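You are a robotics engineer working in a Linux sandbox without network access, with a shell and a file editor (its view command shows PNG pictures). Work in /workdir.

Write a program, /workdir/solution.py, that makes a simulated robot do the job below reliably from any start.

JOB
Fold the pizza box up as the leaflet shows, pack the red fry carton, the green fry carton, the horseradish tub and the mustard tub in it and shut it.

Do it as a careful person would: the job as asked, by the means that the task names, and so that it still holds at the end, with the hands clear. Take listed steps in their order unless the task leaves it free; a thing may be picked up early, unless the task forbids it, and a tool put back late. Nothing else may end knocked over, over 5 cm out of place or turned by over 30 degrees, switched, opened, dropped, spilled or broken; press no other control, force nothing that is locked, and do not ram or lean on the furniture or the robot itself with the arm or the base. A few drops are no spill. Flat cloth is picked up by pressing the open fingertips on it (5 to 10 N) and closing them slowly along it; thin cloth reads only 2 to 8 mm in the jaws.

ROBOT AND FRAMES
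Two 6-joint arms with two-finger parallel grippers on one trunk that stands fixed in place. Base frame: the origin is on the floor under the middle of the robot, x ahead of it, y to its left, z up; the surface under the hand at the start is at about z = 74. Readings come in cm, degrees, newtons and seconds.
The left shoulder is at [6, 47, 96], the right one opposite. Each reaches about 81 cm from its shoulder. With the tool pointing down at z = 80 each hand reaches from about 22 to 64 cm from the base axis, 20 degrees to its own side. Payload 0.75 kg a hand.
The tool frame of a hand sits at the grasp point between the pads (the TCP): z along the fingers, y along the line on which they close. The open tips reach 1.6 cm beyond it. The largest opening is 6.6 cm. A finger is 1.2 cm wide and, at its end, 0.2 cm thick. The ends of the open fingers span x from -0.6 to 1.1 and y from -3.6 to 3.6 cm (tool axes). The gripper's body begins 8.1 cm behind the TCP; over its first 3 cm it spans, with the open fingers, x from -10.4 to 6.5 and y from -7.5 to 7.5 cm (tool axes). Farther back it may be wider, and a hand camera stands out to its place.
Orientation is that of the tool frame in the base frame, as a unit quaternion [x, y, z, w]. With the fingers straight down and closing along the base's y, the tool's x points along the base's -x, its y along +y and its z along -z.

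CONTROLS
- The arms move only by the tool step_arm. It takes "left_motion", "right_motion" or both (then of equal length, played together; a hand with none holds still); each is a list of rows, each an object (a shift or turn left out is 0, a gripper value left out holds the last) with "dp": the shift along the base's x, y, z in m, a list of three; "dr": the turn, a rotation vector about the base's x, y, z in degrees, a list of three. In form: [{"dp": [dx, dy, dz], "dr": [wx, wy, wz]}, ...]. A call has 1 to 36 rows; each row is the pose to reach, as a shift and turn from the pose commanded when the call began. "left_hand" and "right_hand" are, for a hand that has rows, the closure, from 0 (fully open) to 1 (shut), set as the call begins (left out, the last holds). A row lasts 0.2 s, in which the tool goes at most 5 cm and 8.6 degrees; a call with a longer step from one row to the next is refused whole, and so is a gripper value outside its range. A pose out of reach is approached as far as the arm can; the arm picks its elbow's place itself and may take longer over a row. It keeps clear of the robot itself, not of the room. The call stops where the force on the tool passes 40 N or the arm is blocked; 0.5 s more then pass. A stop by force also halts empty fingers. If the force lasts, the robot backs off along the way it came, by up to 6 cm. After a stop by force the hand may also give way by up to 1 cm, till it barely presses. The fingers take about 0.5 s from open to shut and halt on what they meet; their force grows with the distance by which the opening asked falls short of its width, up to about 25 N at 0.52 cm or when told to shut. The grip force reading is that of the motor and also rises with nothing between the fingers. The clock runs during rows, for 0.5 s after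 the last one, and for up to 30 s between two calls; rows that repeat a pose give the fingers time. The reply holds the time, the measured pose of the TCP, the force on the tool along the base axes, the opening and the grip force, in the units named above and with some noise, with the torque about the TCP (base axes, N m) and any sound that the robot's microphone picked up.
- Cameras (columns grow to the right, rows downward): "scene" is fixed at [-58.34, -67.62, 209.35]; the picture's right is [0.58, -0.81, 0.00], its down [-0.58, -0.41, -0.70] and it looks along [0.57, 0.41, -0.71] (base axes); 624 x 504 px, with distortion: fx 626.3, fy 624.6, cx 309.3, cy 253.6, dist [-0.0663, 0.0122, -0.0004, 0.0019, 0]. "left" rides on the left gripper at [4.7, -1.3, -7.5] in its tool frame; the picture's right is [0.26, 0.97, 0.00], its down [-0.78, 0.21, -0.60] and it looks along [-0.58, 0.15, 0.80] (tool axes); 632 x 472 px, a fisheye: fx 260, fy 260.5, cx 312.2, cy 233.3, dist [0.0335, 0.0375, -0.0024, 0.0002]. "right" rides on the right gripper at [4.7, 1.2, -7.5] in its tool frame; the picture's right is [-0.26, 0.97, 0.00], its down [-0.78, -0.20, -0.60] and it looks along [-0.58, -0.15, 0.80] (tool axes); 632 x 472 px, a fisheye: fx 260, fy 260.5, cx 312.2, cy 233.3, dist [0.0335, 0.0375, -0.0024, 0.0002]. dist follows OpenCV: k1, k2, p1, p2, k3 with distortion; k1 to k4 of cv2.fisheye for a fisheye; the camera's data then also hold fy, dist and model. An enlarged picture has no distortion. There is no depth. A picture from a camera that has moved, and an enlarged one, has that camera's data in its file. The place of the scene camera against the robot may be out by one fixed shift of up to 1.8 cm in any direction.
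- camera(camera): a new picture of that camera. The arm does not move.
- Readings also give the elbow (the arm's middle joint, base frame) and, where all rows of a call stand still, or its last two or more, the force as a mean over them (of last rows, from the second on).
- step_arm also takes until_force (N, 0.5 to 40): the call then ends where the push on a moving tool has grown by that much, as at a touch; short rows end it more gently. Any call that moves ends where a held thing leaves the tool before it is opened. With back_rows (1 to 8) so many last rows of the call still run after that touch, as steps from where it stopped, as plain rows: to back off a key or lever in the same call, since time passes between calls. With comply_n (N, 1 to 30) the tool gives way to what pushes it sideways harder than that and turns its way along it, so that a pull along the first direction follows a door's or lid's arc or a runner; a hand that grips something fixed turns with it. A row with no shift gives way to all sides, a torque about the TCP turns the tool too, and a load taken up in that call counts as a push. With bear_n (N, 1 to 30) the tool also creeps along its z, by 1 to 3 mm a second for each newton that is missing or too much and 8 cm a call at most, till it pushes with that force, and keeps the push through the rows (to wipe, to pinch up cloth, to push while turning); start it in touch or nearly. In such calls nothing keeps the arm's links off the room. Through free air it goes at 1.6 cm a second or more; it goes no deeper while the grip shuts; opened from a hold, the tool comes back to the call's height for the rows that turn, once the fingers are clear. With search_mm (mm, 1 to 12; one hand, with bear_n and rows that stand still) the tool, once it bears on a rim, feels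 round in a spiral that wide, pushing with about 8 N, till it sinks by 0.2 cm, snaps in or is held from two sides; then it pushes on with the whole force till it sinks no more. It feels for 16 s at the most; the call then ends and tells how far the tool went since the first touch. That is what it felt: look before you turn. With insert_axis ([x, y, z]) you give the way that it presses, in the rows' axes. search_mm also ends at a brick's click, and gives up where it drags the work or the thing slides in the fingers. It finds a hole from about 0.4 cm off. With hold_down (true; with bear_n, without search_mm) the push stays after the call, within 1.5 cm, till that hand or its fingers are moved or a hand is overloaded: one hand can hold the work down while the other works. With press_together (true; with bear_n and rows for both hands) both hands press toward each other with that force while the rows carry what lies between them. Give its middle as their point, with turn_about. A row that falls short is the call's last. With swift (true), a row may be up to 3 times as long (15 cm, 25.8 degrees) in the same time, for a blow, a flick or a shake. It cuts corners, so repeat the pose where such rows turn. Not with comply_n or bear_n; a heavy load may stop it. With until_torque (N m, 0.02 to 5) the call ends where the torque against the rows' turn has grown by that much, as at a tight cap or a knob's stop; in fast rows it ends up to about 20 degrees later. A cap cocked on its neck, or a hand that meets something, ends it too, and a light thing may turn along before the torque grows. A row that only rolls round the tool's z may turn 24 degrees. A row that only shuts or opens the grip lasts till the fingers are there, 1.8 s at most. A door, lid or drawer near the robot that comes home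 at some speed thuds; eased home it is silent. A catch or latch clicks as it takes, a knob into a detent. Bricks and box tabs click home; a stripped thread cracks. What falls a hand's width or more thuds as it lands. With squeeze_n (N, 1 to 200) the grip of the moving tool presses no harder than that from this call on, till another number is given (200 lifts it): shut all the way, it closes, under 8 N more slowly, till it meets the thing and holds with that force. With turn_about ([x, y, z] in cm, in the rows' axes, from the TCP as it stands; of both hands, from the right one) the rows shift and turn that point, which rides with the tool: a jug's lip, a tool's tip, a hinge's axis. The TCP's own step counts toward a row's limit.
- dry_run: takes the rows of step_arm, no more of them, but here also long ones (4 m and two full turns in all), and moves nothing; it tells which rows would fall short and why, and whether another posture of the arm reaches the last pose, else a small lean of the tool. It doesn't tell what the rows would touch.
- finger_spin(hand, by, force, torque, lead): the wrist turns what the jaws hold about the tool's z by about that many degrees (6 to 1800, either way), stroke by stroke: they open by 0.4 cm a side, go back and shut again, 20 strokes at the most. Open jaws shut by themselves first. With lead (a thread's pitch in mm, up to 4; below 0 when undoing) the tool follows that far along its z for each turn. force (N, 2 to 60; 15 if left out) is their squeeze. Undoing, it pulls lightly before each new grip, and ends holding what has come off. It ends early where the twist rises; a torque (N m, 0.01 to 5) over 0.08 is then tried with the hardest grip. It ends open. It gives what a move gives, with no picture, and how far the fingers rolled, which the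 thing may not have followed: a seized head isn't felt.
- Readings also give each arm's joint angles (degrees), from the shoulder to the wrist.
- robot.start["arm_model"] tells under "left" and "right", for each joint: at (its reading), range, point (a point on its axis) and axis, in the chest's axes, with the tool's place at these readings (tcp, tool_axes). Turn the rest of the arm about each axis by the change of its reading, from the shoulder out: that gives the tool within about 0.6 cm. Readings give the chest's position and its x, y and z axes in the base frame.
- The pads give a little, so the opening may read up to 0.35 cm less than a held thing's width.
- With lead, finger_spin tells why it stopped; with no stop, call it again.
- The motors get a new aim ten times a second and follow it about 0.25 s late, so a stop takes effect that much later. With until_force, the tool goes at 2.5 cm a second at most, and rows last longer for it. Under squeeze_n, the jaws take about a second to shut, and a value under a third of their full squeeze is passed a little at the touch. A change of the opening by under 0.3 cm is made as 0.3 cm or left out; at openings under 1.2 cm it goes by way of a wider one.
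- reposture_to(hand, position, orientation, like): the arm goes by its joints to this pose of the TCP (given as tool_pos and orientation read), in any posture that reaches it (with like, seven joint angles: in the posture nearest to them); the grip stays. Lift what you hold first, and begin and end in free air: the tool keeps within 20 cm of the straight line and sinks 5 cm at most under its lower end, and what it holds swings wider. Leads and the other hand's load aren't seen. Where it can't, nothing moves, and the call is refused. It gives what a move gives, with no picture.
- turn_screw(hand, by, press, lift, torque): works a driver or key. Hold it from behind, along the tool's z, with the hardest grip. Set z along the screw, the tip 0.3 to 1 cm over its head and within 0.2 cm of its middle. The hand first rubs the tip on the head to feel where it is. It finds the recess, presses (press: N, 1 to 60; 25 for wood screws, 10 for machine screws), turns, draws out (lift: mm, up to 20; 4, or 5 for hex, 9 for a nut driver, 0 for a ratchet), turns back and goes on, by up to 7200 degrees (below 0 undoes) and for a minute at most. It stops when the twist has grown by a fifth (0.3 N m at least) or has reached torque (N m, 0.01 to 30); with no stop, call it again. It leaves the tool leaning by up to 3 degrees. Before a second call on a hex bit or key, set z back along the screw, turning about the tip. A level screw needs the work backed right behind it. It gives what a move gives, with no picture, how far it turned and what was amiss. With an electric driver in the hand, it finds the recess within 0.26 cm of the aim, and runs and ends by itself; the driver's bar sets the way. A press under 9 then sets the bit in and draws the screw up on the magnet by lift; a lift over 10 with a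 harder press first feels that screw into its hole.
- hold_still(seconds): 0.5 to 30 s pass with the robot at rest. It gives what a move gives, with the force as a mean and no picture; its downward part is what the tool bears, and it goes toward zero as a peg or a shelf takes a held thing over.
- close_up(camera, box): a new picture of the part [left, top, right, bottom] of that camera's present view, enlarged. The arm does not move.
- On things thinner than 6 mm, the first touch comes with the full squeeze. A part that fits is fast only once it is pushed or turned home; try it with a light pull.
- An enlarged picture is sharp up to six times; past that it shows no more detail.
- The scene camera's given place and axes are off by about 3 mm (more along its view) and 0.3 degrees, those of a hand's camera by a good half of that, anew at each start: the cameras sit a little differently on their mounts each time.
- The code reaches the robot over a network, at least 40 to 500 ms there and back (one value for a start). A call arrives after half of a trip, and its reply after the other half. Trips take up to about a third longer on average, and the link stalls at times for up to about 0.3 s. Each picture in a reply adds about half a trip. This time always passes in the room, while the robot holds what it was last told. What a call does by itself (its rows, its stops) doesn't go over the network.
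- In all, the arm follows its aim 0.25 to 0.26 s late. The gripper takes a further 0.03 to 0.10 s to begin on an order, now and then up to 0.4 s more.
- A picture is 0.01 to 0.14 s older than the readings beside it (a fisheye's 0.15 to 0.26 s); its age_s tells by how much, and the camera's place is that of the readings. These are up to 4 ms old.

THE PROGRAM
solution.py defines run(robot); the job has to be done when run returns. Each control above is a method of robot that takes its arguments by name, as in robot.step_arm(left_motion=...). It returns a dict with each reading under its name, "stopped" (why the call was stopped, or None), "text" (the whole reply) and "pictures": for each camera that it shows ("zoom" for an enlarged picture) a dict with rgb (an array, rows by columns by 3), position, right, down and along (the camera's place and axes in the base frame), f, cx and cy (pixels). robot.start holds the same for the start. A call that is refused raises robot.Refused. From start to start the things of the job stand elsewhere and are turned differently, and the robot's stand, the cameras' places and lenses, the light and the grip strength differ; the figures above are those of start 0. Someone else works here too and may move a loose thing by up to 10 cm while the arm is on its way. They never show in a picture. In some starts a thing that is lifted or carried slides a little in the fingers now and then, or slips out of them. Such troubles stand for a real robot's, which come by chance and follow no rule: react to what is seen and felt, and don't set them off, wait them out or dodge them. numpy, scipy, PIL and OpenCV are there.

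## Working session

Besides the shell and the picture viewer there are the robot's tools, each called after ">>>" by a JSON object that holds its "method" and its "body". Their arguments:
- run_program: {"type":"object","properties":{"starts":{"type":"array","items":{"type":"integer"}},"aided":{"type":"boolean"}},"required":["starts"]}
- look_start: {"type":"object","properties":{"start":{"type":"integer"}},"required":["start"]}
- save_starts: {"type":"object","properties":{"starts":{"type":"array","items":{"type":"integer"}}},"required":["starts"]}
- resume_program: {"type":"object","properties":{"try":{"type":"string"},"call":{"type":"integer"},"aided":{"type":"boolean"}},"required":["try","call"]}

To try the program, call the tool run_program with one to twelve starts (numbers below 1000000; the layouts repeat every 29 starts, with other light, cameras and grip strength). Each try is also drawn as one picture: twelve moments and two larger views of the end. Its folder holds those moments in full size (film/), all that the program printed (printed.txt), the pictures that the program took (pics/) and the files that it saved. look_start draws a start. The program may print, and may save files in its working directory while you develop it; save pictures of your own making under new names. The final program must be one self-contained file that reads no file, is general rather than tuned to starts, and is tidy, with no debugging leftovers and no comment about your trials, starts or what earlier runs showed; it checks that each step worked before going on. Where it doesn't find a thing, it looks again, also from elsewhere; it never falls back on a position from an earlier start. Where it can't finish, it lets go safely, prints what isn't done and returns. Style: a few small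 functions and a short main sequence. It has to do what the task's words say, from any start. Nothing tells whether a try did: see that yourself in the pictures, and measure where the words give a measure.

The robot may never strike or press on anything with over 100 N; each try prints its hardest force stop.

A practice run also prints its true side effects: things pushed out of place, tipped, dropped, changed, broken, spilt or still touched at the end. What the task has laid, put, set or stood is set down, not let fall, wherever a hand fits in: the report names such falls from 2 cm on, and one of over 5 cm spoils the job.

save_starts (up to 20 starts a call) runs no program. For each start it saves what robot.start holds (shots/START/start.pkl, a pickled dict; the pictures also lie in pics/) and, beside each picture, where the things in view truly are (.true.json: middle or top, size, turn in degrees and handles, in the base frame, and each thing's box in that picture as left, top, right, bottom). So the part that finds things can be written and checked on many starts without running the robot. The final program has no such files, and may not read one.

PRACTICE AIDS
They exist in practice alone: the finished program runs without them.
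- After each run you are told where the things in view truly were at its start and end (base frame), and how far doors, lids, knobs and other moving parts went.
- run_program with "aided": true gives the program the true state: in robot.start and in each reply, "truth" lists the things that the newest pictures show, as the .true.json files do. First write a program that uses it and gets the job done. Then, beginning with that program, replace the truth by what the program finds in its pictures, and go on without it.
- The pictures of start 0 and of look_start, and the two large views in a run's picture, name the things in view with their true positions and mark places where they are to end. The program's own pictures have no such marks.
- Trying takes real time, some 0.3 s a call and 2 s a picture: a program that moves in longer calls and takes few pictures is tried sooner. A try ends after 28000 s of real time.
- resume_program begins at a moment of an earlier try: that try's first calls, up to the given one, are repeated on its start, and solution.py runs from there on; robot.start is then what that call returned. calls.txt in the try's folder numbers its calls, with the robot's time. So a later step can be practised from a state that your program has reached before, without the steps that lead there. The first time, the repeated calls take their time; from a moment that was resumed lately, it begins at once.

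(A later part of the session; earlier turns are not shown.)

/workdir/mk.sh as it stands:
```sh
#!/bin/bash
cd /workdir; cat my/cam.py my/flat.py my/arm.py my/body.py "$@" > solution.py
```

```bash
cd /workdir/s; ls -la; wc -l *.py; cat mk.sh; cat a_geo.py b_arm.py
```

```text
total 2740
drwxr-xr-x 3 agent agent    4096 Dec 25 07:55 .
drwxr-xr-x 9 agent agent    4096 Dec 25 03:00 ..
-rw-r--r-- 1 agent agent 2687442 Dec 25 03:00 a.png
-rw-r--r-- 1 agent agent    1851 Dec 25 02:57 a_geo.py
-rw-r--r-- 1 agent agent    9495 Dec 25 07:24 b_arm.py
-rw-r--r-- 1 agent agent    3014 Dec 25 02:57 c_box.py
-rw-r--r-- 1 agent agent    1072 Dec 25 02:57 d_cam.py
-rw-r--r-- 1 agent agent    5773 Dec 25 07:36 dev.py
-rw-r--r-- 1 agent agent    4437 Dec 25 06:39 e_move.py
-rw-r--r-- 1 agent agent   17594 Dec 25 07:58 f_fold.py
-rw-r--r-- 1 agent agent    2117 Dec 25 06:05 fake.py
-rwxr-xr-x 1 agent agent      98 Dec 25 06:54 last.sh
-rw-r--r-- 1 agent agent     423 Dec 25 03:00 lib.py
-rwxr-xr-x 1 agent agent     209 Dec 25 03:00 mk.sh
-rw-r--r-- 1 agent agent     413 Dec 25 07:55 off.py
-rwxr-xr-x 1 agent agent     144 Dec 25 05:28 res.sh
drwxr-xr-x 2 agent agent    4096 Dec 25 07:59 st
-rw-r--r-- 1 agent agent     406 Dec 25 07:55 t.py
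-rw-r--r-- 1 agent agent    1459 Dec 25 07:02 x1.py
-rw-r--r-- 1 agent agent     470 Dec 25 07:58 x2.py
-rw-r--r-- 1 agent agent     859 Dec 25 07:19 x3.py
   68 a_geo.py
  178 b_arm.py
   63 c_box.py
   24 d_cam.py
   97 dev.py
   92 e_move.py
  339 f_fold.py
   45 fake.py
    9 lib.py
    9 off.py
    6 t.py
   30 x1.py
   10 x2.py
   15 x3.py
  985 total
#!/bin/bash
cd /workdir/s; cat a_geo.py b_arm.py c_box.py d_cam.py e_move.py f_fold.py dev.py "$@" > ../solution.py; python3 -m pyflakes ../solution.py 2>/dev/null | head; python3 -m py_compile ../solution.py
"""Folds a pizza box, packs two fry cartons and two sauce tubs in it and shuts it (cm, degrees, newtons)."""
from itertools import product

import cv2
import numpy as np
from scipy.ndimage import map_coordinates
from scipy.optimize import least_squares
from scipy.spatial.distance import cdist
from scipy.spatial.transform import Rotation

TABLE = 74.0
X, Y, Z = np.eye(3)


class Failed(Exception):
    """A step could not be done."""


# ---------------------------------------------------------------- poses

def turn(vector):
    return cv2.Rodrigues(np.radians(np.asarray(vector, float)))[0]


def unit(vector):
    return np.asarray(vector, float) / np.linalg.norm(vector)


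def pose(place=(0, 0, 0), axes=np.eye(3)):
    T = np.eye(4)
    T[:3, :3], T[:3, 3] = axes, place
    return T


def inv(T):
    return pose(-T[:3, :3].T @ T[:3, 3], T[:3, :3].T)


def carry(T, points):
    return np.asarray(points, float) @ T[:3, :3].T + T[:3, 3]


def gap(A, B):
    """The shift and the turn that lead from pose A to pose B."""
    return np.r_[B[:3, 3] - A[:3, 3], Rotation.from_matrix(B[:3, :3] @ A[:3, :3].T).as_rotvec(degrees=True)]


def nudge(T, step):
    return pose(T[:3, 3] + step[:3], turn(step[3:]) @ T[:3, :3])


def shifted(T, shift):
    return pose(T[:3, 3] + shift, T[:3, :3])


def arc(radius, angle, along=0.0):
    """A point in a crease's frame: x is the panel lying flat, z its inner side, y runs along the crease."""
    return np.array([radius * np.cos(np.radians(angle)), along, radius * np.sin(np.radians(angle))])


def hand(tip, pointing, closing, offset=0.0):
    """The tool pose that has the fingertip at tool y = offset on the given point."""
    z = unit(pointing)
    y = unit(closing - z * np.dot(closing, z))
    axes = np.array([np.cross(y, z), y, z]).T
    return pose(tip - axes @ (0.27, offset, 1.6), axes)


# ---------------------------------------------------------------- arms

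JOINTS = [0, 1, 3, 4, 5, 6]
UPPER, FORE, TOOL = np.array([5.95, 0, 30]), 30.0, 20.0
FRICTION = np.array([0.3, 0.5, 0.45, 0.17, 0.18, 0.33])
STIFFNESS = np.array([100.0, 400, 400, 30, 65, 18])
SAG = np.array([0, 0.9, 0.45, 0, 0, 0])
OPEN = 6.6
FINGER = np.array([(.3, .3, 1, .6), (.3, .55, -.1, .8), (-.2, .85, -1.4, .9), (.9, .85, -1.4, .9), (-.7, 1.3, -3.2, 1.1),
                   (1.3, 1.3, -3.2, 1.1), (-1.2, 1.7, -5.5, 1.4), (1.6, 1.7, -5.5, 1.4)])
PALM = np.array([(x, y, -9, 1.9) for x in (-2.2, 1.4) for y in (-6, -3, 0, 3, 6)] + [
    (5, 0, -7.6, 1.7), (-5.5, 0, -11.5, 1.8), (-9, 0, -11.8, 3), (0, 0, -12, 3), (0, 0, -16, 3.5), (0, 0, -20, 3.6)])
FINGERS = 2 * len(FINGER)


class Arm:
    """Kinematics of one arm, with what has been learnt of its reading errors and its sag."""

    def __init__(self, name, start):
        model, camera = start['arm_model'][name], start['pictures'][name]
        self.name, self.sign = name, (-1 if name == 'left' else 1)
        self.shoulder = np.add(model['point'][1], start['chest position'])
        self.limits = np.array(model['range'])[JOINTS]
        self.limits[2, 1] = 157
        self.q = np.array(model['at'])[JOINTS]
        self.goal = self.q.copy()
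        self.error = np.zeros(15)
        self.bias, self.slack, self.push = -SAG, np.zeros(6), np.zeros(3)
        self.width, self.force, self.adrift = OPEN, np.zeros(3), False
        self.sent = pose(self.chain(self.q + self.bias)[0][:3, 3], np.diag([-1.0, 1, -1]))
        self.mount = inv(self.chain(self.q)[0]) @ camera_pose(camera)

    def chain(self, q):
        """The tool's pose, the joints' axes and a point on each."""
        upper = turn(Z * self.sign * q[0]) @ turn(Y * q[1])
        fore = upper @ turn(Y * q[2]) @ turn(Z * self.sign * q[3])
        tool = fore @ turn(Y * q[4]) @ turn(Z * self.sign * q[5])
        elbow = self.shoulder + upper @ UPPER
        wrist = elbow + FORE * fore[:, 2]
        axes = [Z * self.sign, upper[:, 1], upper[:, 1], fore[:, 2] * self.sign, fore[:, 1], tool[:, 2] * self.sign]
        return pose(wrist + TOOL * tool[:, 2], tool), np.array(axes), np.array([self.shoulder] * 2 + [elbow] + [wrist] * 3)

    def tool(self, q=None, error=None):
        error = self.error if error is None else error
        return shifted(self.chain((self.q if q is None else q) + error[:6])[0], error[6:9])

    def eye(self, q=None, error=None):
        error = self.error if error is None else error
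        return self.tool(q, error) @ self.mount @ pose(error[9:12], turn(error[12:]))

    def solve(self, T, near=None, margin=1.5):
        """The joint readings for a tool pose, or None where it is out of reach."""
        wrist = T[:3, 3] - TOOL * T[:3, 2] - self.error[6:9] - self.shoulder
        upper, crook = np.linalg.norm(UPPER), np.arctan2(UPPER[0], UPPER[2])
        cosine = (wrist @ wrist - upper ** 2 - FORE ** 2) / (2 * upper * FORE)
        if abs(cosine) > np.cos(np.radians(3.5 * margin)):
            return None
        bend, swing = np.arccos(cosine), np.arctan2(wrist[1], wrist[0])
        rise = np.arctan2(np.hypot(*wrist[:2]), wrist[2]) - np.arctan2(FORE * np.sin(bend), upper + FORE * cosine) - crook
        M = (turn(Z * np.degrees(swing)) @ turn(Y * np.degrees(rise + bend + crook))).T @ T[:3, :3]
        found = [np.degrees([self.sign * swing, rise, bend + crook, self.sign * np.arctan2(s * M[1, 2], s * M[0, 2]),
                             s * np.arccos(np.clip(M[2, 2], -1, 1)), self.sign * np.arctan2(s * M[2, 1], -s * M[2, 0])])
                 - self.error[:6] for s in (1, -1)]
        q = found[0] if near is None else min(found, key=lambda q: abs(q[3] - near[3]))
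        return q if np.all((q > self.limits[:, 0] + margin) & (q < self.limits[:, 1] - margin)) else None

    def spheres(self, q=None, width=None):
        """Fingers, hand and forearm as spheres (x, y, z, radius), the fingers first."""
        T, _, points = self.chain((self.goal if q is None else q) + self.error[:6])
        finger = FINGER + [0, (self.width if width is None else width) / 2, 0, 0]
        parts = np.r_[finger, finger * [1, -1, 1, 1], PALM]
        fore = points[3] + np.linspace(0.15, 1, 7)[:, None] * (points[2] - points[3])
        return np.c_[np.r_[carry(T, parts[:, :3]), fore] + self.error[6:9], np.r_[parts[:, 3], [3.6] * 7]]

    def plan(self, way, speed=3.0, spin=6.0):
        """Steps (joint readings, push) through tool poses, each of which may come paired with a push."""
        T0, push0, q, steps = self.tool(self.goal), self.push, self.goal, []
        for stop in way:
            T, push = stop if isinstance(stop, tuple) else (stop, np.zeros(3))
            d = gap(T0, T)
            n = int(np.ceil(max(np.linalg.norm(d[:3]) / speed, np.linalg.norm(d[3:]) / spin, np.linalg.norm(push - push0) / 3, 0.1)))
            for share in np.arange(1, n + 1) / n:
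                last, q = q, self.solve(nudge(T0, d * share), q)
                if q is None or np.abs(q - last).max() > 60:
                    raise Failed(f'the {self.name} arm cannot reach {T[:3, 3].round()}')
                steps.append((q, push0 + (push - push0) * share))
            T0, push0 = T, push
        return steps

    def command(self, q, push):
        """The pose to send for a step: it leads the joints by their sag, their friction and the strain of the push."""
        self.slack = np.clip(self.slack + (q - self.goal) / 0.1, -1, 1)
        self.goal, self.push = q, push
        T, axes, points = self.chain(q)
        strain = np.cross(axes, carry(T, 1.6 * Z) - points) @ push / STIFFNESS
        return self.chain(q + self.bias + FRICTION * self.slack + strain)[0]

    def learn(self):
        self.bias = np.clip(self.bias + np.clip(self.goal - self.q, -1, 1), -SAG - 1.5, 1.5 - SAG)
        self.goal = self.q.copy()


class Rig:
    """The robot's calls, keeping both arms' state up to date."""

    def __init__(self, robot):
        self.robot = robot
        self.arms = [Arm(name, robot.start) for name in ('left', 'right')]
        self.clicks = 0
        self.note(robot.start)

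    def other(self, arm):
        return self.arms[arm is self.arms[0]]

    def note(self, reply):
        for arm in self.arms:
            arm.q = np.array(reply[arm.name + '_joint angles'])[JOINTS]
            arm.force = np.array(reply[arm.name + '_wrist_force'])
            arm.width = reply[arm.name + '_finger_gap']
        self.clicks += reply['text'].count('click')
        return reply

    def look(self, camera):
        return self.robot.camera(camera=camera)['pictures'][camera]

    def play(self, paths, grips={}, rest=0, **options):
        """Runs planned steps of one or both arms; tells whether they ran to their end."""
        count = max(map(len, paths.values())) + rest
        marks = [[arm.sent for arm in paths]]
        for k in range(count):
            steps = [(A, gap(A, arm.command(*path[min(k, len(path) - 1)]))) for A, (arm, path) in zip(marks[-1], paths.items())]
            n = 1 + int(max(max(np.linalg.norm(d[:3]) / 4.8, np.linalg.norm(d[3:]) / 8.4) for _, d in steps))
            marks += [[nudge(A, d * share) for A, d in steps] for share in np.arange(1, n + 1) / n]
        for first in range(1, len(marks), 36):
            for arm, poses in zip(paths, zip(*marks[first:first + 36])):
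                options[arm.name + '_motion'] = [{'dp': (d[:3] / 100).tolist(), 'dr': d[3:].tolist()} for d in (gap(arm.sent, T) for T in poses)]
                arm.sent = poses[-1]
                if arm in grips:
                    options[arm.name + '_hand'] = float(np.clip(1 - grips[arm] / OPEN, 0, 1))
            reply = self.note(self.robot.step_arm(**options))
            if reply['stopped']:
                for arm in self.arms:
                    arm.goal, arm.sent, arm.push, arm.adrift = arm.q.copy(), arm.chain(arm.q)[0], np.zeros(3), True
                return False
            for arm in paths:
                if f'{arm.name} hand out of reach' in reply['text']:
                    self.resume(arm)
                    return False
        return True

    def move(self, arm, way, speed=3.0, spin=6.0, grip=None, **options):
        return self.play({arm: arm.plan(way, speed, spin)}, {} if grip is None else {arm: grip}, **options)

    def resume(self, arm):
        """A stop leaves the commanded pose unknown; this sets it anew, in free air."""
        arm.sent = arm.command(arm.q, np.zeros(3))
        self.note(self.robot.reposture_to(hand=arm.name, position=arm.sent[:3, 3].tolist(),
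                                          orientation=Rotation.from_matrix(arm.sent[:3, :3]).as_quat().tolist()))
        arm.adrift = False

    def insist(self, arm, way, within=0.12, most=22):
        """Pushes harder along the given way till the tool has got as far as it was sent."""
        for _ in range(4):
            T = arm.tool(arm.goal)
            short = (T[:3, 3] - arm.tool()[:3, 3]) @ way
            if short < within or arm.push @ way > most or not self.move(arm, [(T, arm.push + way * min(4, 5 * short + 0.5))], rest=1):
                return

    def settle(self, arm, T, within=0.12):
        """Brings the tool onto T in free air by its readings."""
        for _ in range(2):
            arm.learn()
            if np.linalg.norm(arm.tool()[:3, 3] - T[:3, 3]) < within:
                return
            self.move(arm, [T], 1.5, 3, rest=1)
        arm.learn()
```

```bash
cd /workdir/s; cat c_box.py d_cam.py e_move.py
```

```text
# ---------------------------------------------------------------- the box
# Its frame: the middle of the floor, y towards the lid, the front at -y; a side s is +1 or -1 along x.

def both(half):
    return half + [(-x, y) for x, y in half[::-1]]


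CARD, WALL = 0.28, 5.32
PANELS = {  # name: (parent, a point of the crease, the way from the crease into the panel, outline lying flat)
    'floor': (None, None, None, both([(9.15, -9.65), (9.15, 9.65)])),
    'front': ('floor', (0, -9.65), -Y, both([(9.25, -9.65), (9.25, -14.96)])),
    'top': ('front', (0, -14.96), -Y, both([(9.1, -14.96), (8.92, -15.64)])),
    'inner': ('top', (0, -15.64), -Y, both([(8.9, -15.64), (8.6, -20.85)])),
    'back': ('floor', (0, 9.65), Y, both([(9.15, 9.65), (9.15, 14.96)])),
    'lid': ('back', (0, 14.96), Y, both([(8.8, 14.96), (8.8, 33.26)])),
    'flap': ('lid', (0, 33.26), Y, both([(8.24, 33.26), (7.06, 37.77)]))}
for _s in (1, -1):
    PANELS['side', _s] = ('floor', (9.15 * _s, 0), X * _s, [(x * _s, y) for x, y in [(9.15, -9.4), (14.47, -9.4), (14.47, 9.4), (9.15, 9.4)]])
    PANELS['wing', _s] = ('lid', (8.7 * _s, 24), X * _s, [(x * _s, y) for x, y in [
        (8.7, 15.35), (10.05, 16.1), (11.25, 17.15), (12.27, 18.65), (13.22, 20.55), (13.22, 30.88), (8.7, 32.66)]])
    for _name, _e in (('front ear', -1), ('back ear', 1)):
        PANELS[_name, _s] = (('side', _s), (9.15 * _s, 9.32 * _e), Y * _e, [(x * _s, y * _e) for x, y in [
            (9.5, 9.32), (14.28, 9.32), (14.28, 13.3), (13.3, 15.35), (9.5, 15.35)]])


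def filled(outline, step=1.0):
    """Points that cover a flat outline."""
    outline = np.array(outline, np.float32)
    grid = product(*[np.linspace(lo, hi, int((hi - lo) / step) + 2) for lo, hi in zip(outline.min(0), outline.max(0))])
    return np.array([(x, y, CARD / 2) for x, y in grid if cv2.pointPolygonTest(outline, (float(x), float(y)), True) > -0.3])


SHEETS = {name: filled(panel[3]) for name, panel in PANELS.items()}


class Box:
    """Where the box stands and how far each crease is folded."""

    def __init__(self, place, angles=()):
        self.place = np.array(place, float)
        self.angles = {**dict.fromkeys(PANELS, 0.0), **dict(angles)}

    def bent(self, angles):
        return Box(self.place, {**self.angles, **angles})

    def frame(self, name='floor'):
        """Carries a panel from its place on the flat blank to where it is now."""
        if name == 'floor':
            return pose((*self.place[:2], TABLE), turn(Z * self.place[2]))
        return self.crease(name) @ pose(axes=turn(-Y * self.angles[name])) @ inv(flat_crease(name))

    def crease(self, name, along=0.0):
        return self.frame(PANELS[name][0]) @ flat_crease(name) @ pose(Y * along)

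    def points(self, skip=()):
        return np.concatenate([carry(self.frame(name), sheet) for name, sheet in SHEETS.items() if name not in skip])


def flat_crease(name):
    _, point, out, _ = PANELS[name]
    return pose((*point, CARD / 2), np.array([out, np.cross(Z, out), Z]).T)


# ---------------------------------------------------------------- pictures

def camera_pose(picture):
    return pose(picture['position'], Rotation.from_matrix(np.array([picture['right'], picture['down'], picture['along']]).T).as_matrix())


def project(picture, eye, points):
    """The pixels of points, seen from the camera pose eye."""
    x, y, z = np.moveaxis(carry(inv(eye), points), -1, 0)
    k = picture.get('dist')
    if picture.get('model') == 'fisheye':
        r = np.hypot(x, y) + 1e-9
        angle = np.arctan2(r, z)
        scale = angle * np.polyval([*k[::-1], 1], angle ** 2) / r
        u, v = x * scale, y * scale
    else:
        u, v = x / np.maximum(z, 1e-3), y / np.maximum(z, 1e-3)
        if k is not None:
            r2 = u * u + v * v
            scale = np.polyval([k[4], k[1], k[0], 1], r2)
            u, v = u * scale + 2 * k[2] * u * v + k[3] * (r2 + 2 * u * u), v * scale + k[2] * (r2 + 2 * v * v) + 2 * k[3] * u * v
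    return np.stack([picture['cx'] + picture['f'] * u, picture['cy'] + picture.get('fy', picture['f']) * v], -1)


# ---------------------------------------------------------------- choosing postures and getting there

PLATFORM = np.array([(17.5, y, z) for y in range(-56, 57, 3) for z in (79, 83)] + [(8, 0, z) for z in range(84, 140, 3)], float)


def room(rig, arm, q, things, width=None, first=0, alone=False):
    """The least distance of the arm's spheres, from the given one on, to table, things and the other arm."""
    own = arm.spheres(q, width)
    part = own[first:]
    least = min((part[:, 2] - part[:, 3]).min() - TABLE, (cdist(part[:, :3], np.r_[things, PLATFORM]) - part[:, 3:]).min())
    if alone:
        return least
    other = rig.other(arm).spheres()
    return min(least, (cdist(own[:, :3], other[:, :3]) - own[:, 3:] - other[:, 3]).min() - 1)


def trial(arm, poses):
    """The joint readings at a row of poses, or None where the arm cannot follow it with ease."""
    readings = [arm.solve(poses[0], margin=5)]
    for A, B in zip(poses, poses[1:]):
        q, d = readings[-1], gap(A, B)
        n = 1 + int(np.linalg.norm(d[3:]) / 9)
        for k in range(1, n + 1):
            if q is not None:
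                last, q = q, arm.solve(nudge(A, d * k / n), q, 5)
                if q is not None and np.abs(q - last).max() > 45:
                    return None
        readings.append(q)
    return None if readings[-1] is None else np.array(readings)


def choose(rig, arms, options, poses, things, cost=lambda *option: 0, alone=False):
    """The arm and option whose poses are in reach, with room around the hand, and at the least cost."""
    found = []
    for arm, option in product(arms, options):
        readings = trial(arm, poses(*option))
        if readings is not None:
            stretch = max(0, 50 - readings[:, 2].min()) / 10 + max(0, 25 - np.abs(readings[:, 4]).min()) / 5 \
                + max(0, np.abs(readings[:, 5]).max() - 145) / 8
            found.append((cost(*option) + stretch + np.abs(readings[0] - arm.goal).max() / 200, arm, option, readings))
    best = None
    for price, arm, option, readings in sorted(found, key=lambda entry: entry[0]):
        if best is None or price < best[0]:
            least = min(room(rig, arm, q, things, OPEN, FINGERS, alone) for q in readings)
            price += 3 * max(0, 2 - least)
            if least > 0 and (best is None or price < best[0]):
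                best = price, arm, option
    if best is None:
        raise Failed('no posture reaches the work')
    return best[1:]


def joint_path(arm, stops):
    path = []
    for a, b in zip(stops, stops[1:]):
        marks = [arm.tool(a + (b - a) * share) for share in np.linspace(0, 1, 7)]
        steps = np.array([gap(A, B) for A, B in zip(marks, marks[1:])])
        n = int(np.ceil(6 * max(np.linalg.norm(steps[:, :3], axis=1).max() / 3.5, np.linalg.norm(steps[:, 3:], axis=1).max() / 7.2, 0.01)))
        path += [a + (b - a) * k / n for k in range(1, n + 1)]
    return path


def travel(rig, arm, T, things, grip=None, exact=True):
    """Goes through free air to T, lifting or drawing in on the way as far as is needed."""
    if arm.adrift:
        rig.resume(arm)
    here, there = arm.tool(arm.goal), arm.solve(T)
    if there is None:
        raise Failed(f'the {arm.name} arm cannot reach {T[:3, 3].round()}')
    width = max(arm.width, grip or 0)
    wanted = min(2.5, room(rig, arm, arm.goal, things, width), room(rig, arm, there, things, width)) - 0.3
    best = None
    for up, over, inward in sorted(product((0, 4, 9, 16), (0, 4, 9, 16), (0, 10, 20)), key=sum):
        stops = [arm.solve(shifted(A, Z * lift + inward * unit((arm.shoulder - A[:3, 3]) * (1, 1, 0))), near)
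                 for A, lift, near in ((here, up, arm.goal), (T, over, there))]
        if all(q is not None for q in stops):
            path = joint_path(arm, [arm.goal, *stops, there])
            least = min(room(rig, arm, q, things, width) for q in path)
            if best is None or least > best[0]:
                best = least, path
            if least > wanted:
                break
    if best is None or best[0] < min(0, wanted):
        raise Failed(f'the {arm.name} arm has no free way')
    if not rig.play({arm: [(q, np.zeros(3)) for q in best[1]]}, {arm: grip} if width == grip else {}):
        raise Failed(f'the {arm.name} arm was stopped on its way')
    if grip is not None and grip < width:
        rig.move(arm, [T], grip=grip)
    if exact:
        rig.settle(arm, T)
```

```bash
cd /workdir/s; cat f_fold.py
```

```text
# ---------------------------------------------------------------- folding

FLIPS = (1, -1)


def astride(H, tip, elevation, offset, flip, tilt=0):
    """A hand across the crease H that comes from the given elevation; offset > 0 means its outer finger's tip."""
    return H @ hand(tip, -arc(1, elevation, np.tan(np.radians(tilt))), flip * arc(1, elevation - 90), flip * offset)


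def endwise(H, radius, angle, end, flip):
    """A hand that points along the crease H from the given end, with the panel at this angle between its fingers."""
    return H @ hand(arc(radius, angle), -end * Y, flip * arc(1, angle + 90))


def around(rig, box):
    return np.r_[box.points(), clutter(rig)]


def hold(rig, arm, box, spots, away, press=15):
    """Presses the floor down with the shut fingers, the hand as far towards away (box axes) as can be."""
    B = box.frame()
    things = around(rig, box.bent({('side', s): 90 for s in FLIPS}))

    def at(spot, bearing, lean, flip, height=0.4):
        back = turn(Z * bearing) @ X
        return B @ hand(np.array([*spot, height]), -Z - np.tan(np.radians(lean)) * back, flip * np.cross(Z, back))

    def cost(spot, bearing, lean, flip):
        T = inv(B) @ at(spot, bearing, lean, flip)
        return lean / 15 - (carry(T, PALM[:, :3]) @ away - PALM[:, 3]).min() / 2

    options = product(spots, range(0, 360, 15), (15, 25, 35, 45, 55), FLIPS)
    _, option = choose(rig, [arm], list(options), lambda *o: [at(*o), at(*o, 7)], things, cost, alone=True)
    say('hold', option)
    travel(rig, arm, at(*option, 2.5), around(rig, box), grip=OPEN)
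    rig.move(arm, [at(*option, 0.9), (at(*option), -Z * press)], speed=1)


def drag(rig, arms, goal, press=8):
    """Slides the box over the table with two fingertips on its floor."""
    for _ in range(3):
        box = observe(rig)
        A, B = box.frame(), Box(goal).frame()
        d = gap(A, B)
        if np.linalg.norm(d[:3]) < 1.2 and abs(d[5]) < 3:
            return

        def at(spot, bearing, lean, flip, share=0.0, height=0.4):
            return nudge(A, d * share) @ leaning(np.array([0, spot, height]), bearing, lean, flip)

        arm, option = choose(rig, arms, list(product((4, 0, -3), range(0, 360, 30), (0, 15, 30), FLIPS)), lambda *o: [at(*o, 0, 3), at(*o), at(*o, 1)],
                             np.zeros((0, 3)), lambda spot, bearing, lean, flip: lean / 10 + (4 - spot) / 4, alone=True)
        say('drag', arm.name, option)
        travel(rig, arm, at(*option, 0, 2.5), around(rig, box), grip=OPEN)
        pull = 0.4 * press * d[:3] / max(1, np.linalg.norm(d[:3])) - press * Z
        rig.move(arm, [at(*option, 0, 0.9), (at(*option), -press * Z), (at(*option, 0.1), pull), (at(*option, 1), pull)], speed=1.2, spin=3, rest=2)
        lift_off(rig, arm, 2.5)
        tell(rig, 'dragged')


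def lift_off(rig, arm, height=8):
    T = arm.tool()
    rig.move(arm, [shifted(T, 0.3 * Z), shifted(T, height * Z)])


def loaded(H, push):
    return H[:3, :3] @ np.asarray(push, float)


def prying(H, inset, flip, tilt, level, width=OPEN, height=CARD / 2):
    return astride(H, np.array([-inset, 0, height]), level, -width / 2, flip, tilt)


def pry(rig, arm, name, length, inset, along, flip, tilt):
    """Lifts a flat panel: one fingertip bears on the card behind its crease, the other takes the edge, and the hand rocks back."""
    for level in (88, 88, 87.3, 88.7) * 2:
        box = observe(rig)
        H = box.crease(name, along)

        def at(*more):
            return prying(H, inset, flip, tilt, *more)

        def rocking(rise, width, press):
            return at(level + rise, width), loaded(H, (-3, 0, -press))

        travel(rig, arm, at(level, OPEN, 1.5), around(rig, box), grip=OPEN)
        held = rig.move(arm, [at(level, OPEN, 0.5), (at(level), -19 * Z)], speed=1)
        held = held and rig.move(arm, [rocking(0, length + inset - 0.15, 19)], grip=length - 1.2, squeeze_n=11, rest=6)
        tell(rig, 'taken', arm.width)
        for rises in ((1, 2, 4, 6, 8, 10, 12, 15, 18, 21), range(24, 43, 3)):
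            press = 18 if rises[0] == 1 or np.linalg.norm(arm.force) < 27 else 11
            held = held and rig.move(arm, [rocking(rise, arm.width, press) for rise in rises]) and arm.width > length - 1.0
            tell(rig, 'rocked', arm.width, arm.force.round())
        if held:
            rig.move(arm, [rocking(rise, arm.width, 7) for rise in (38, 33, 28)])
            rig.move(arm, [at(level + 24, OPEN, 0.6), at(level, OPEN, 0.7)], grip=OPEN, squeeze_n=200)
        else:
            rig.move(arm, [shifted(arm.tool(), 1.5 * Z)], grip=OPEN, squeeze_n=200)
        tell(rig, 'let go')
        if observe(rig).frame(name if name != 'top' else 'inner')[2, 2] < np.cos(np.radians(12)):
            return
    raise Failed('a panel would not come off the table')


def raise_panel(rig, arm, name, length, alongs, top):
    box = observe(rig)
    inset = min(1.3, 6 - length)

    def at(along, flip, tilt, tip):
        return astride(box.crease(name, along), tip, np.interp(tip[2], (0, 3), (88.5, 90)), OPEN / 2, flip, tilt)

    def poses(along, flip, tilt):
        return [prying(box.crease(name, along), inset, flip, tilt, level) for level in (130, 88.5)] + [at(along, flip, tilt, arc(length, a)) for a in (90, top)]

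    _, option = choose(rig, [arm], list(product(alongs, FLIPS, range(-25, 26, 5))), poses, around(rig, box),
                       lambda along, flip, tilt: abs(tilt) / 5 + abs(along - alongs[0]) / 2)
    say('panel', name, option)
    if box.angles[name] < 12:
        pry(rig, arm, name, length, inset, *option)
    rig.steady()
    box = observe(rig)
    H = box.crease(name)

    def pushing(angle):
        tip = arc(length, angle) - (0.06, 0, 1.3 - angle / 200) if angle < 90 else arc(length - 0.8, angle) + arc(CARD / 2, angle - 90)
        across = np.interp(angle, (20, 90, 130), (2, 4, 6))
        inward = 1 + across * np.tan(np.radians(60 - angle)) if angle < 60 else 0
        return at(*option, tip), loaded(H, arc(across, angle + 90) - arc(inward, angle))

    travel(rig, arm, at(*option, np.array([length + 0.4, 0, 2.8])), around(rig, box), grip=OPEN)
    rig.move(arm, [at(*option, np.array([length + 0.3, 0, 0.4]))], speed=1)
    tell(rig, 'beside')
    rig.move(arm, [pushing(angle) for angle in np.linspace(19, top, 20)], speed=1, rest=1)
    tell(rig, 'top', arm.force.round())
    rig.insist(arm, -Z)
    tell(rig, 'top', arm.force.round(), arm.push)
    rig.note(rig.robot.hold_still(seconds=15))
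    tell(rig, 'top', arm.force.round())
    rig.move(arm, [at(*option, arc(length - 0.7, angle)) for angle in np.linspace(top - 20, 75, 5)] + [at(*option, np.array([1.5, 0, 7]))], speed=1.5)
    observe(rig)
    tell(rig, 'panel up')


def rolled(front, fold, radius=3.5):
    """A point on the inner wall's outer face and the way to push it, in the front crease's frame, for a fold of up to 180 over the wall's top."""
    box = Box((0, 0, 0), {'front': front, 'top': min(fold, 90), 'inner': max(0, fold - 90)})
    return carry(inv(box.crease('front')) @ box.crease('inner'), arc(radius, box.angles['inner']) + arc(CARD / 2, box.angles['inner'] - 90)), \
        arc(1, front + fold + 90)


def raise_front(rig, arm):
    box = observe(rig)
    way = [(np.array([11.9, 0, 3]), 0 * Z, 85), (np.array([11.6, 0, 0.6]), 0 * Z, 65), (np.array([9.9, 0, 0.6]), 0 * Z, 58)]
    way += [(*rolled(front, 22, np.interp(front, (20, 70), (3.5, 2))), max(58, front)) for front in np.linspace(20, 90, 8)]
    way += [(*rolled(90, fold, 2), 90) for fold in np.linspace(22, 95, 6)[1:]]

    def poses(along, flip, tilt):
        return [astride(box.crease('front', along), tip, elevation, OPEN / 2, flip, tilt) for tip, _, elevation in way]

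    _, option = choose(rig, [arm], list(product((0,), FLIPS, range(-20, 21, 10))), lambda *o: poses(*o)[::2],
                       around(rig, box), lambda along, flip, tilt: abs(along) / 2 + abs(tilt) / 10)
    say('sweep', option)
    pry(rig, arm, 'top', 5.89, 0.2, *option)
    rig.steady()
    box = observe(rig)
    first, *path = poses(*option)
    travel(rig, arm, first, around(rig, box), grip=OPEN)
    tell(rig, 'loose')
    steps = [(T, loaded(box.crease('front'), (2 if k < 10 else 8) * push)) for k, (T, (_, push, _)) in enumerate(zip(path, way[1:]))]
    for part in (steps[:2], steps[2:6], steps[6:10], steps[10:13], steps[13:]):
        rig.move(arm, part, speed=1.2, rest=2)
        tell(rig, 'sweep', arm.force.round())
    rig.move(arm, path[:9:-1] + [shifted(path[10], 3 * Z)], speed=1.5)
    tell(rig, 'front up')


def roll_front(rig, arm):
    """Folds the inner wall down between the fingers, squeezes the double wall and draws it down till the tabs click."""
    box = observe(rig)
    H = box.crease('front')

    def at(flip, tip, width, push=0):
        return astride(H, np.array(tip, float), 90, -width / 2, flip), -push * Z

    _, (flip,) = choose(rig, [arm], [(1,), (-1,)], lambda flip: [at(flip, tip, OPEN)[0] for tip in ((5, 0, 8), (-4, 0, 6), (-4, 0, 1))], around(rig, box))
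    travel(rig, arm, at(flip, rolled(50, 50)[0] + 3 * X, OPEN)[0], around(rig, box), grip=OPEN)
    rig.move(arm, [at(flip, rolled(angle, angle)[0], OPEN, 3 * (angle > 70)) for angle in np.linspace(50, 90, 6)], speed=1.5)
    rig.move(arm, [at(flip, rolled(90, 90)[0], 4.4, 3)], grip=4.4, speed=0.5)
    rig.move(arm, [at(flip, (-3.9, 0, 3), 4.4, 5)], speed=0.7)
    tell(rig, 'down', arm.force.round())
    rig.move(arm, [at(flip, (-1.6, 0, 0.6), 2, 8), at(flip, (-0.8, 0, 0.8), 1, 3)], speed=0.6, grip=0, squeeze_n=14, rest=2)
    tell(rig, 'closed', arm.width, arm.force.round(), tip(arm, H))
    rig.clicks = 0
    for squeeze in (9, 13, 17):
        for push in (0, -5, 5, -5, 0):
            rig.move(arm, [at(flip, (-arm.width, 0, 1), arm.width + 0.15, push)], grip=0, squeeze_n=200, rest=2)
            tell(rig, 'squeezed', arm.width, arm.force.round(), tip(arm, H))
            if arm.width < 0.95:
                break
        for push in range(16, 45, 7):
            if not rig.clicks and arm.force[2] < 28 and arm.tool()[2, 3] > TABLE + 2:
                rig.move(arm, [at(flip, (-0.85, 0, 0.5), 1, push)], grip=0, squeeze_n=squeeze, rest=1)
                tell(rig, 'pushed', push, arm.width, arm.force.round(), tip(arm, H))
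        rig.move(arm, [at(flip, (-0.85, 0, 0.5), 1)])
        if rig.clicks:
            break
        rig.move(arm, [at(flip, (-1.2, 0, 1.2), 1.7)], grip=1.7, squeeze_n=200, rest=1)
    T = at(flip, (-0.85, 0, 0.8), 1)[0]
    rig.move(arm, [T, T, T, shifted(T, 6 * Z)], grip=4 if rig.clicks else OPEN, squeeze_n=200)
    tell(rig, 'rolled', rig.clicks)


def fold_ear(rig, arm, name):
    box = observe(rig)
    upright, start = box.bent({PANELS[name][0]: 90}), box.angles[name]
    end = np.sign(upright.crease(name)[2, 1])
    H = upright.crease(name, 3.2 * end)
    _, (flip,) = choose(rig, [arm], [(1,), (-1,)], lambda flip: [endwise(H, 3.4, a, end, flip) for a in (20, 60, 100, 157)], around(rig, box))
    first = endwise(H, 3.4, 20, end, flip)
    over = shifted(first, carry(box.crease(name, 3.2 * end), arc(3.4, start)) - carry(H, arc(3.4, 20)))
    travel(rig, arm, shifted(over, 3 * Z), around(rig, box), grip=4.5)
    rig.move(arm, [over, first], speed=1.5)
    rig.move(arm, [first], grip=0, squeeze_n=10, rest=5)
    rig.move(arm, [endwise(H, 3.4, a, end, flip) for a in np.linspace(20, 157, 24)[1:]], spin=6.5, rest=6)
    tell(rig, 'ear top', arm.width)
    rig.note(rig.robot.hold_still(seconds=5))
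    rig.move(arm, [endwise(H, 3.4, a, end, flip) for a in np.linspace(157, 90, 12)[1:]], spin=6.5)
    T = endwise(H, 3.4, 90, end, flip)
    rig.move(arm, [T, T, T, shifted(T, 4 * Z)], grip=2.5, squeeze_n=200)
    tell(rig, 'ear in')


def leaning(tip, bearing, lean, flip):
    """A hand on a point that leans towards the given compass bearing."""
    back = turn(Z * bearing) @ X
    return hand(tip, -Z - np.tan(np.radians(lean)) * back, flip * np.cross(Z, back))


def push_ear(rig, arm, name):
    """Pushes an ear round with the shut fingers, far enough that it stays square to its wall."""
    box = observe(rig)
    H, start = box.crease(name, 0), box.angles[name] - 18
    H = H @ pose(Y * 4.3 * np.sign(H[2, 1]))

    def at(bearing, lean, flip, angle):
        T, normal = leaning(carry(H, arc(4, angle)), bearing, lean, flip), loaded(H, arc(1, angle + 90))
        thickness = CARD / 2 + np.abs(normal @ T[:3, :3]) @ (0.6, 0.35, 0.7)
        return shifted(T, 0.8 * T[:3, 2] - thickness * normal)

    _, option = choose(rig, [arm], list(product(range(0, 360, 30), (0, 10, 20, 30, 40, 50), (1, -1))), lambda *o: [at(*o, a) for a in (start, 60, 157)],
                       around(rig, box), lambda bearing, lean, flip: lean / 12)
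    say('ear', option)
    travel(rig, arm, shifted(at(*option, start), 2.5 * Z), around(rig, box), grip=0)
    rig.move(arm, [at(*option, start)] + [(at(*option, a), loaded(H, arc(2, a + 90))) for a in np.linspace(start, 157, 16)[1:]], speed=1.2, rest=20)
    tell(rig, 'ear top')
    rig.move(arm, [at(*option, a) for a in (135, 112, 90, 70)] + [shifted(at(*option, 70), 3 * Z)], speed=1.5)
    tell(rig, 'ear in')


def raise_lid(rig, arm):
    """Pries the flap off the table, gets under the lid and pushes the back wall up."""
    box = observe(rig)

    def prying_poses(along, flip, tilt):
        return [prying(box.crease('flap', along), 1.3, flip, tilt, level) for level in (130, 88.5)]

    _, option = choose(rig, [arm], list(product((0, -3, 3), FLIPS, range(-20, 21, 10))), prying_poses, around(rig, box), lambda along, flip, tilt: abs(along) / 2 + abs(tilt) / 10)
    say('lid pry', option)
    pry(rig, arm, 'flap', 4.51, 1.3, *option)
    rig.steady()
    box = observe(rig)
    way = [(np.array([28.9, 0, 3]), 85), (np.array([28.6, 0, 0.5]), 65), (np.array([26.0, 0, 0.5]), 50)]
    way += [(arc(25.7, angle), 50) for angle in np.linspace(5, 104, 12)]
    way += [(arc(25.7, angle), 50) for angle in (90, 75, 60)] + [(arc(30, 52), 50)]

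    def poses(along, flip, tilt):
        return [astride(box.crease('back', along), tip, elevation, OPEN / 2, flip, tilt) for tip, elevation in way]

    _, option = choose(rig, [arm], list(product((0,), FLIPS, range(-40, 41, 10))), lambda *o: poses(*o)[::2], clutter(rig), lambda along, flip, tilt: abs(tilt) / 10)
    say('lid sweep', option)
    first, *path = poses(*option)
    travel(rig, arm, first, around(rig, box), grip=OPEN)
    rig.move(arm, path[:14], speed=1.5)
    rig.note(rig.robot.hold_still(seconds=10))
    rig.move(arm, path[14:])
    tell(rig, 'lid up')


def slanting(H, tip, angle, tilt, end, flip, offset=0.0, out=0.0):
    """A hand with its pads at an angle about the crease H. It points along the crease from the given end,
    or by tilt towards it; offset > 0 means the tip of the finger that is ahead in the sense of folding."""
    pointing = -end * Y * np.cos(np.radians(tilt)) - arc(np.sin(np.radians(tilt)), angle)
    return H @ hand(tip - out * pointing, pointing, flip * arc(1, angle + 90), flip * offset)


def bend(rig, arm, name, alongs, end, tilts, top):
    """Takes a panel that stands free by its faces and rolls it round its crease."""
    box = observe(rig)
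    H, start = box.crease(name), box.angles[name]

    def at(flip, tilt, along, angle, out=0.0):
        return slanting(H, arc(3 - tilt / 150, angle, along), angle, tilt, end, flip, 0, out)

    _, option = choose(rig, [arm], list(product(FLIPS, tilts, alongs)), lambda *o: [at(*o, start, 4)] + [at(*o, a) for a in np.linspace(start, top, 4)],
                       clutter(rig), lambda flip, tilt, along: abs(tilt - tilts[0]) / 10 + abs(along - alongs[0]) / 3)
    say('bend', name, option)
    travel(rig, arm, at(*option, start, 4), around(rig, box), grip=OPEN, exact=True)
    rig.move(arm, [at(*option, start)], speed=1.5)
    rig.move(arm, [at(*option, start)], grip=0, squeeze_n=200, rest=2)
    tell(rig, 'pinched', arm.width)
    rig.move(arm, [at(*option, a) for a in np.linspace(start, top, 20)[1:]], spin=7, rest=15)
    tell(rig, 'rolled', arm.width, arm.force.round())
    rig.move(arm, [at(*option, a) for a in np.linspace(top, 75, 8)[1:]], spin=7)
    rig.move(arm, [at(*option, 75, out) for out in (0, 0, 0, 4.5)], grip=2.5)
    observe(rig); tell(rig, 'bent')


def crimp(rig, arm, name, along, end, tilts):
    """Bites a bent panel flat against the lid, so that it stays square when it is let go."""
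    box = observe(rig)
    H = box.crease(name, along)

    def at(flip, tilt, angle, width, inset, lift=2.0, out=0.0):
        return slanting(H, np.array([-inset, 0, lift]), angle, -tilt, end, flip, width / 2, out)

    _, option = choose(rig, [arm], list(product(FLIPS, tilts)), lambda *o: [at(*o, 138, 4.9, 1, -1.5, 6), at(*o, 138, 4.9, 1), at(*o, 165, 1, 4.5)],
                       clutter(rig), lambda flip, tilt: abs(tilt - tilts[0]) / 10)
    say('crimp', name, option)
    travel(rig, arm, at(*option, 138, 5.2, 0.9, -1.8, 6), around(rig, box), grip=5.2)
    rig.move(arm, [at(*option, 138, 5.2, 0.9, -1.8), at(*option, 138, 5.2, 1.0)], speed=1.5)
    tell(rig, 'about')
    for angle, width, inset in ((146, 4.7, 1.7), (154, 4.2, 3), (160, 3.8, 4.6)):
        rig.move(arm, [at(*option, angle, width, inset)], grip=width, rest=1)
        tell(rig, 'bite', arm.width, arm.force.round())
    rig.move(arm, [at(*option, 168, 1, 4.2)], grip=0, speed=0.4, rest=15)
    tell(rig, 'shut', arm.width, arm.force.round())
    rig.move(arm, [at(*option, 160, OPEN, 2.5, -0.8, out) for out in (0, 0, 6)], grip=OPEN, speed=1.5)
    observe(rig); tell(rig, 'crimped')
```

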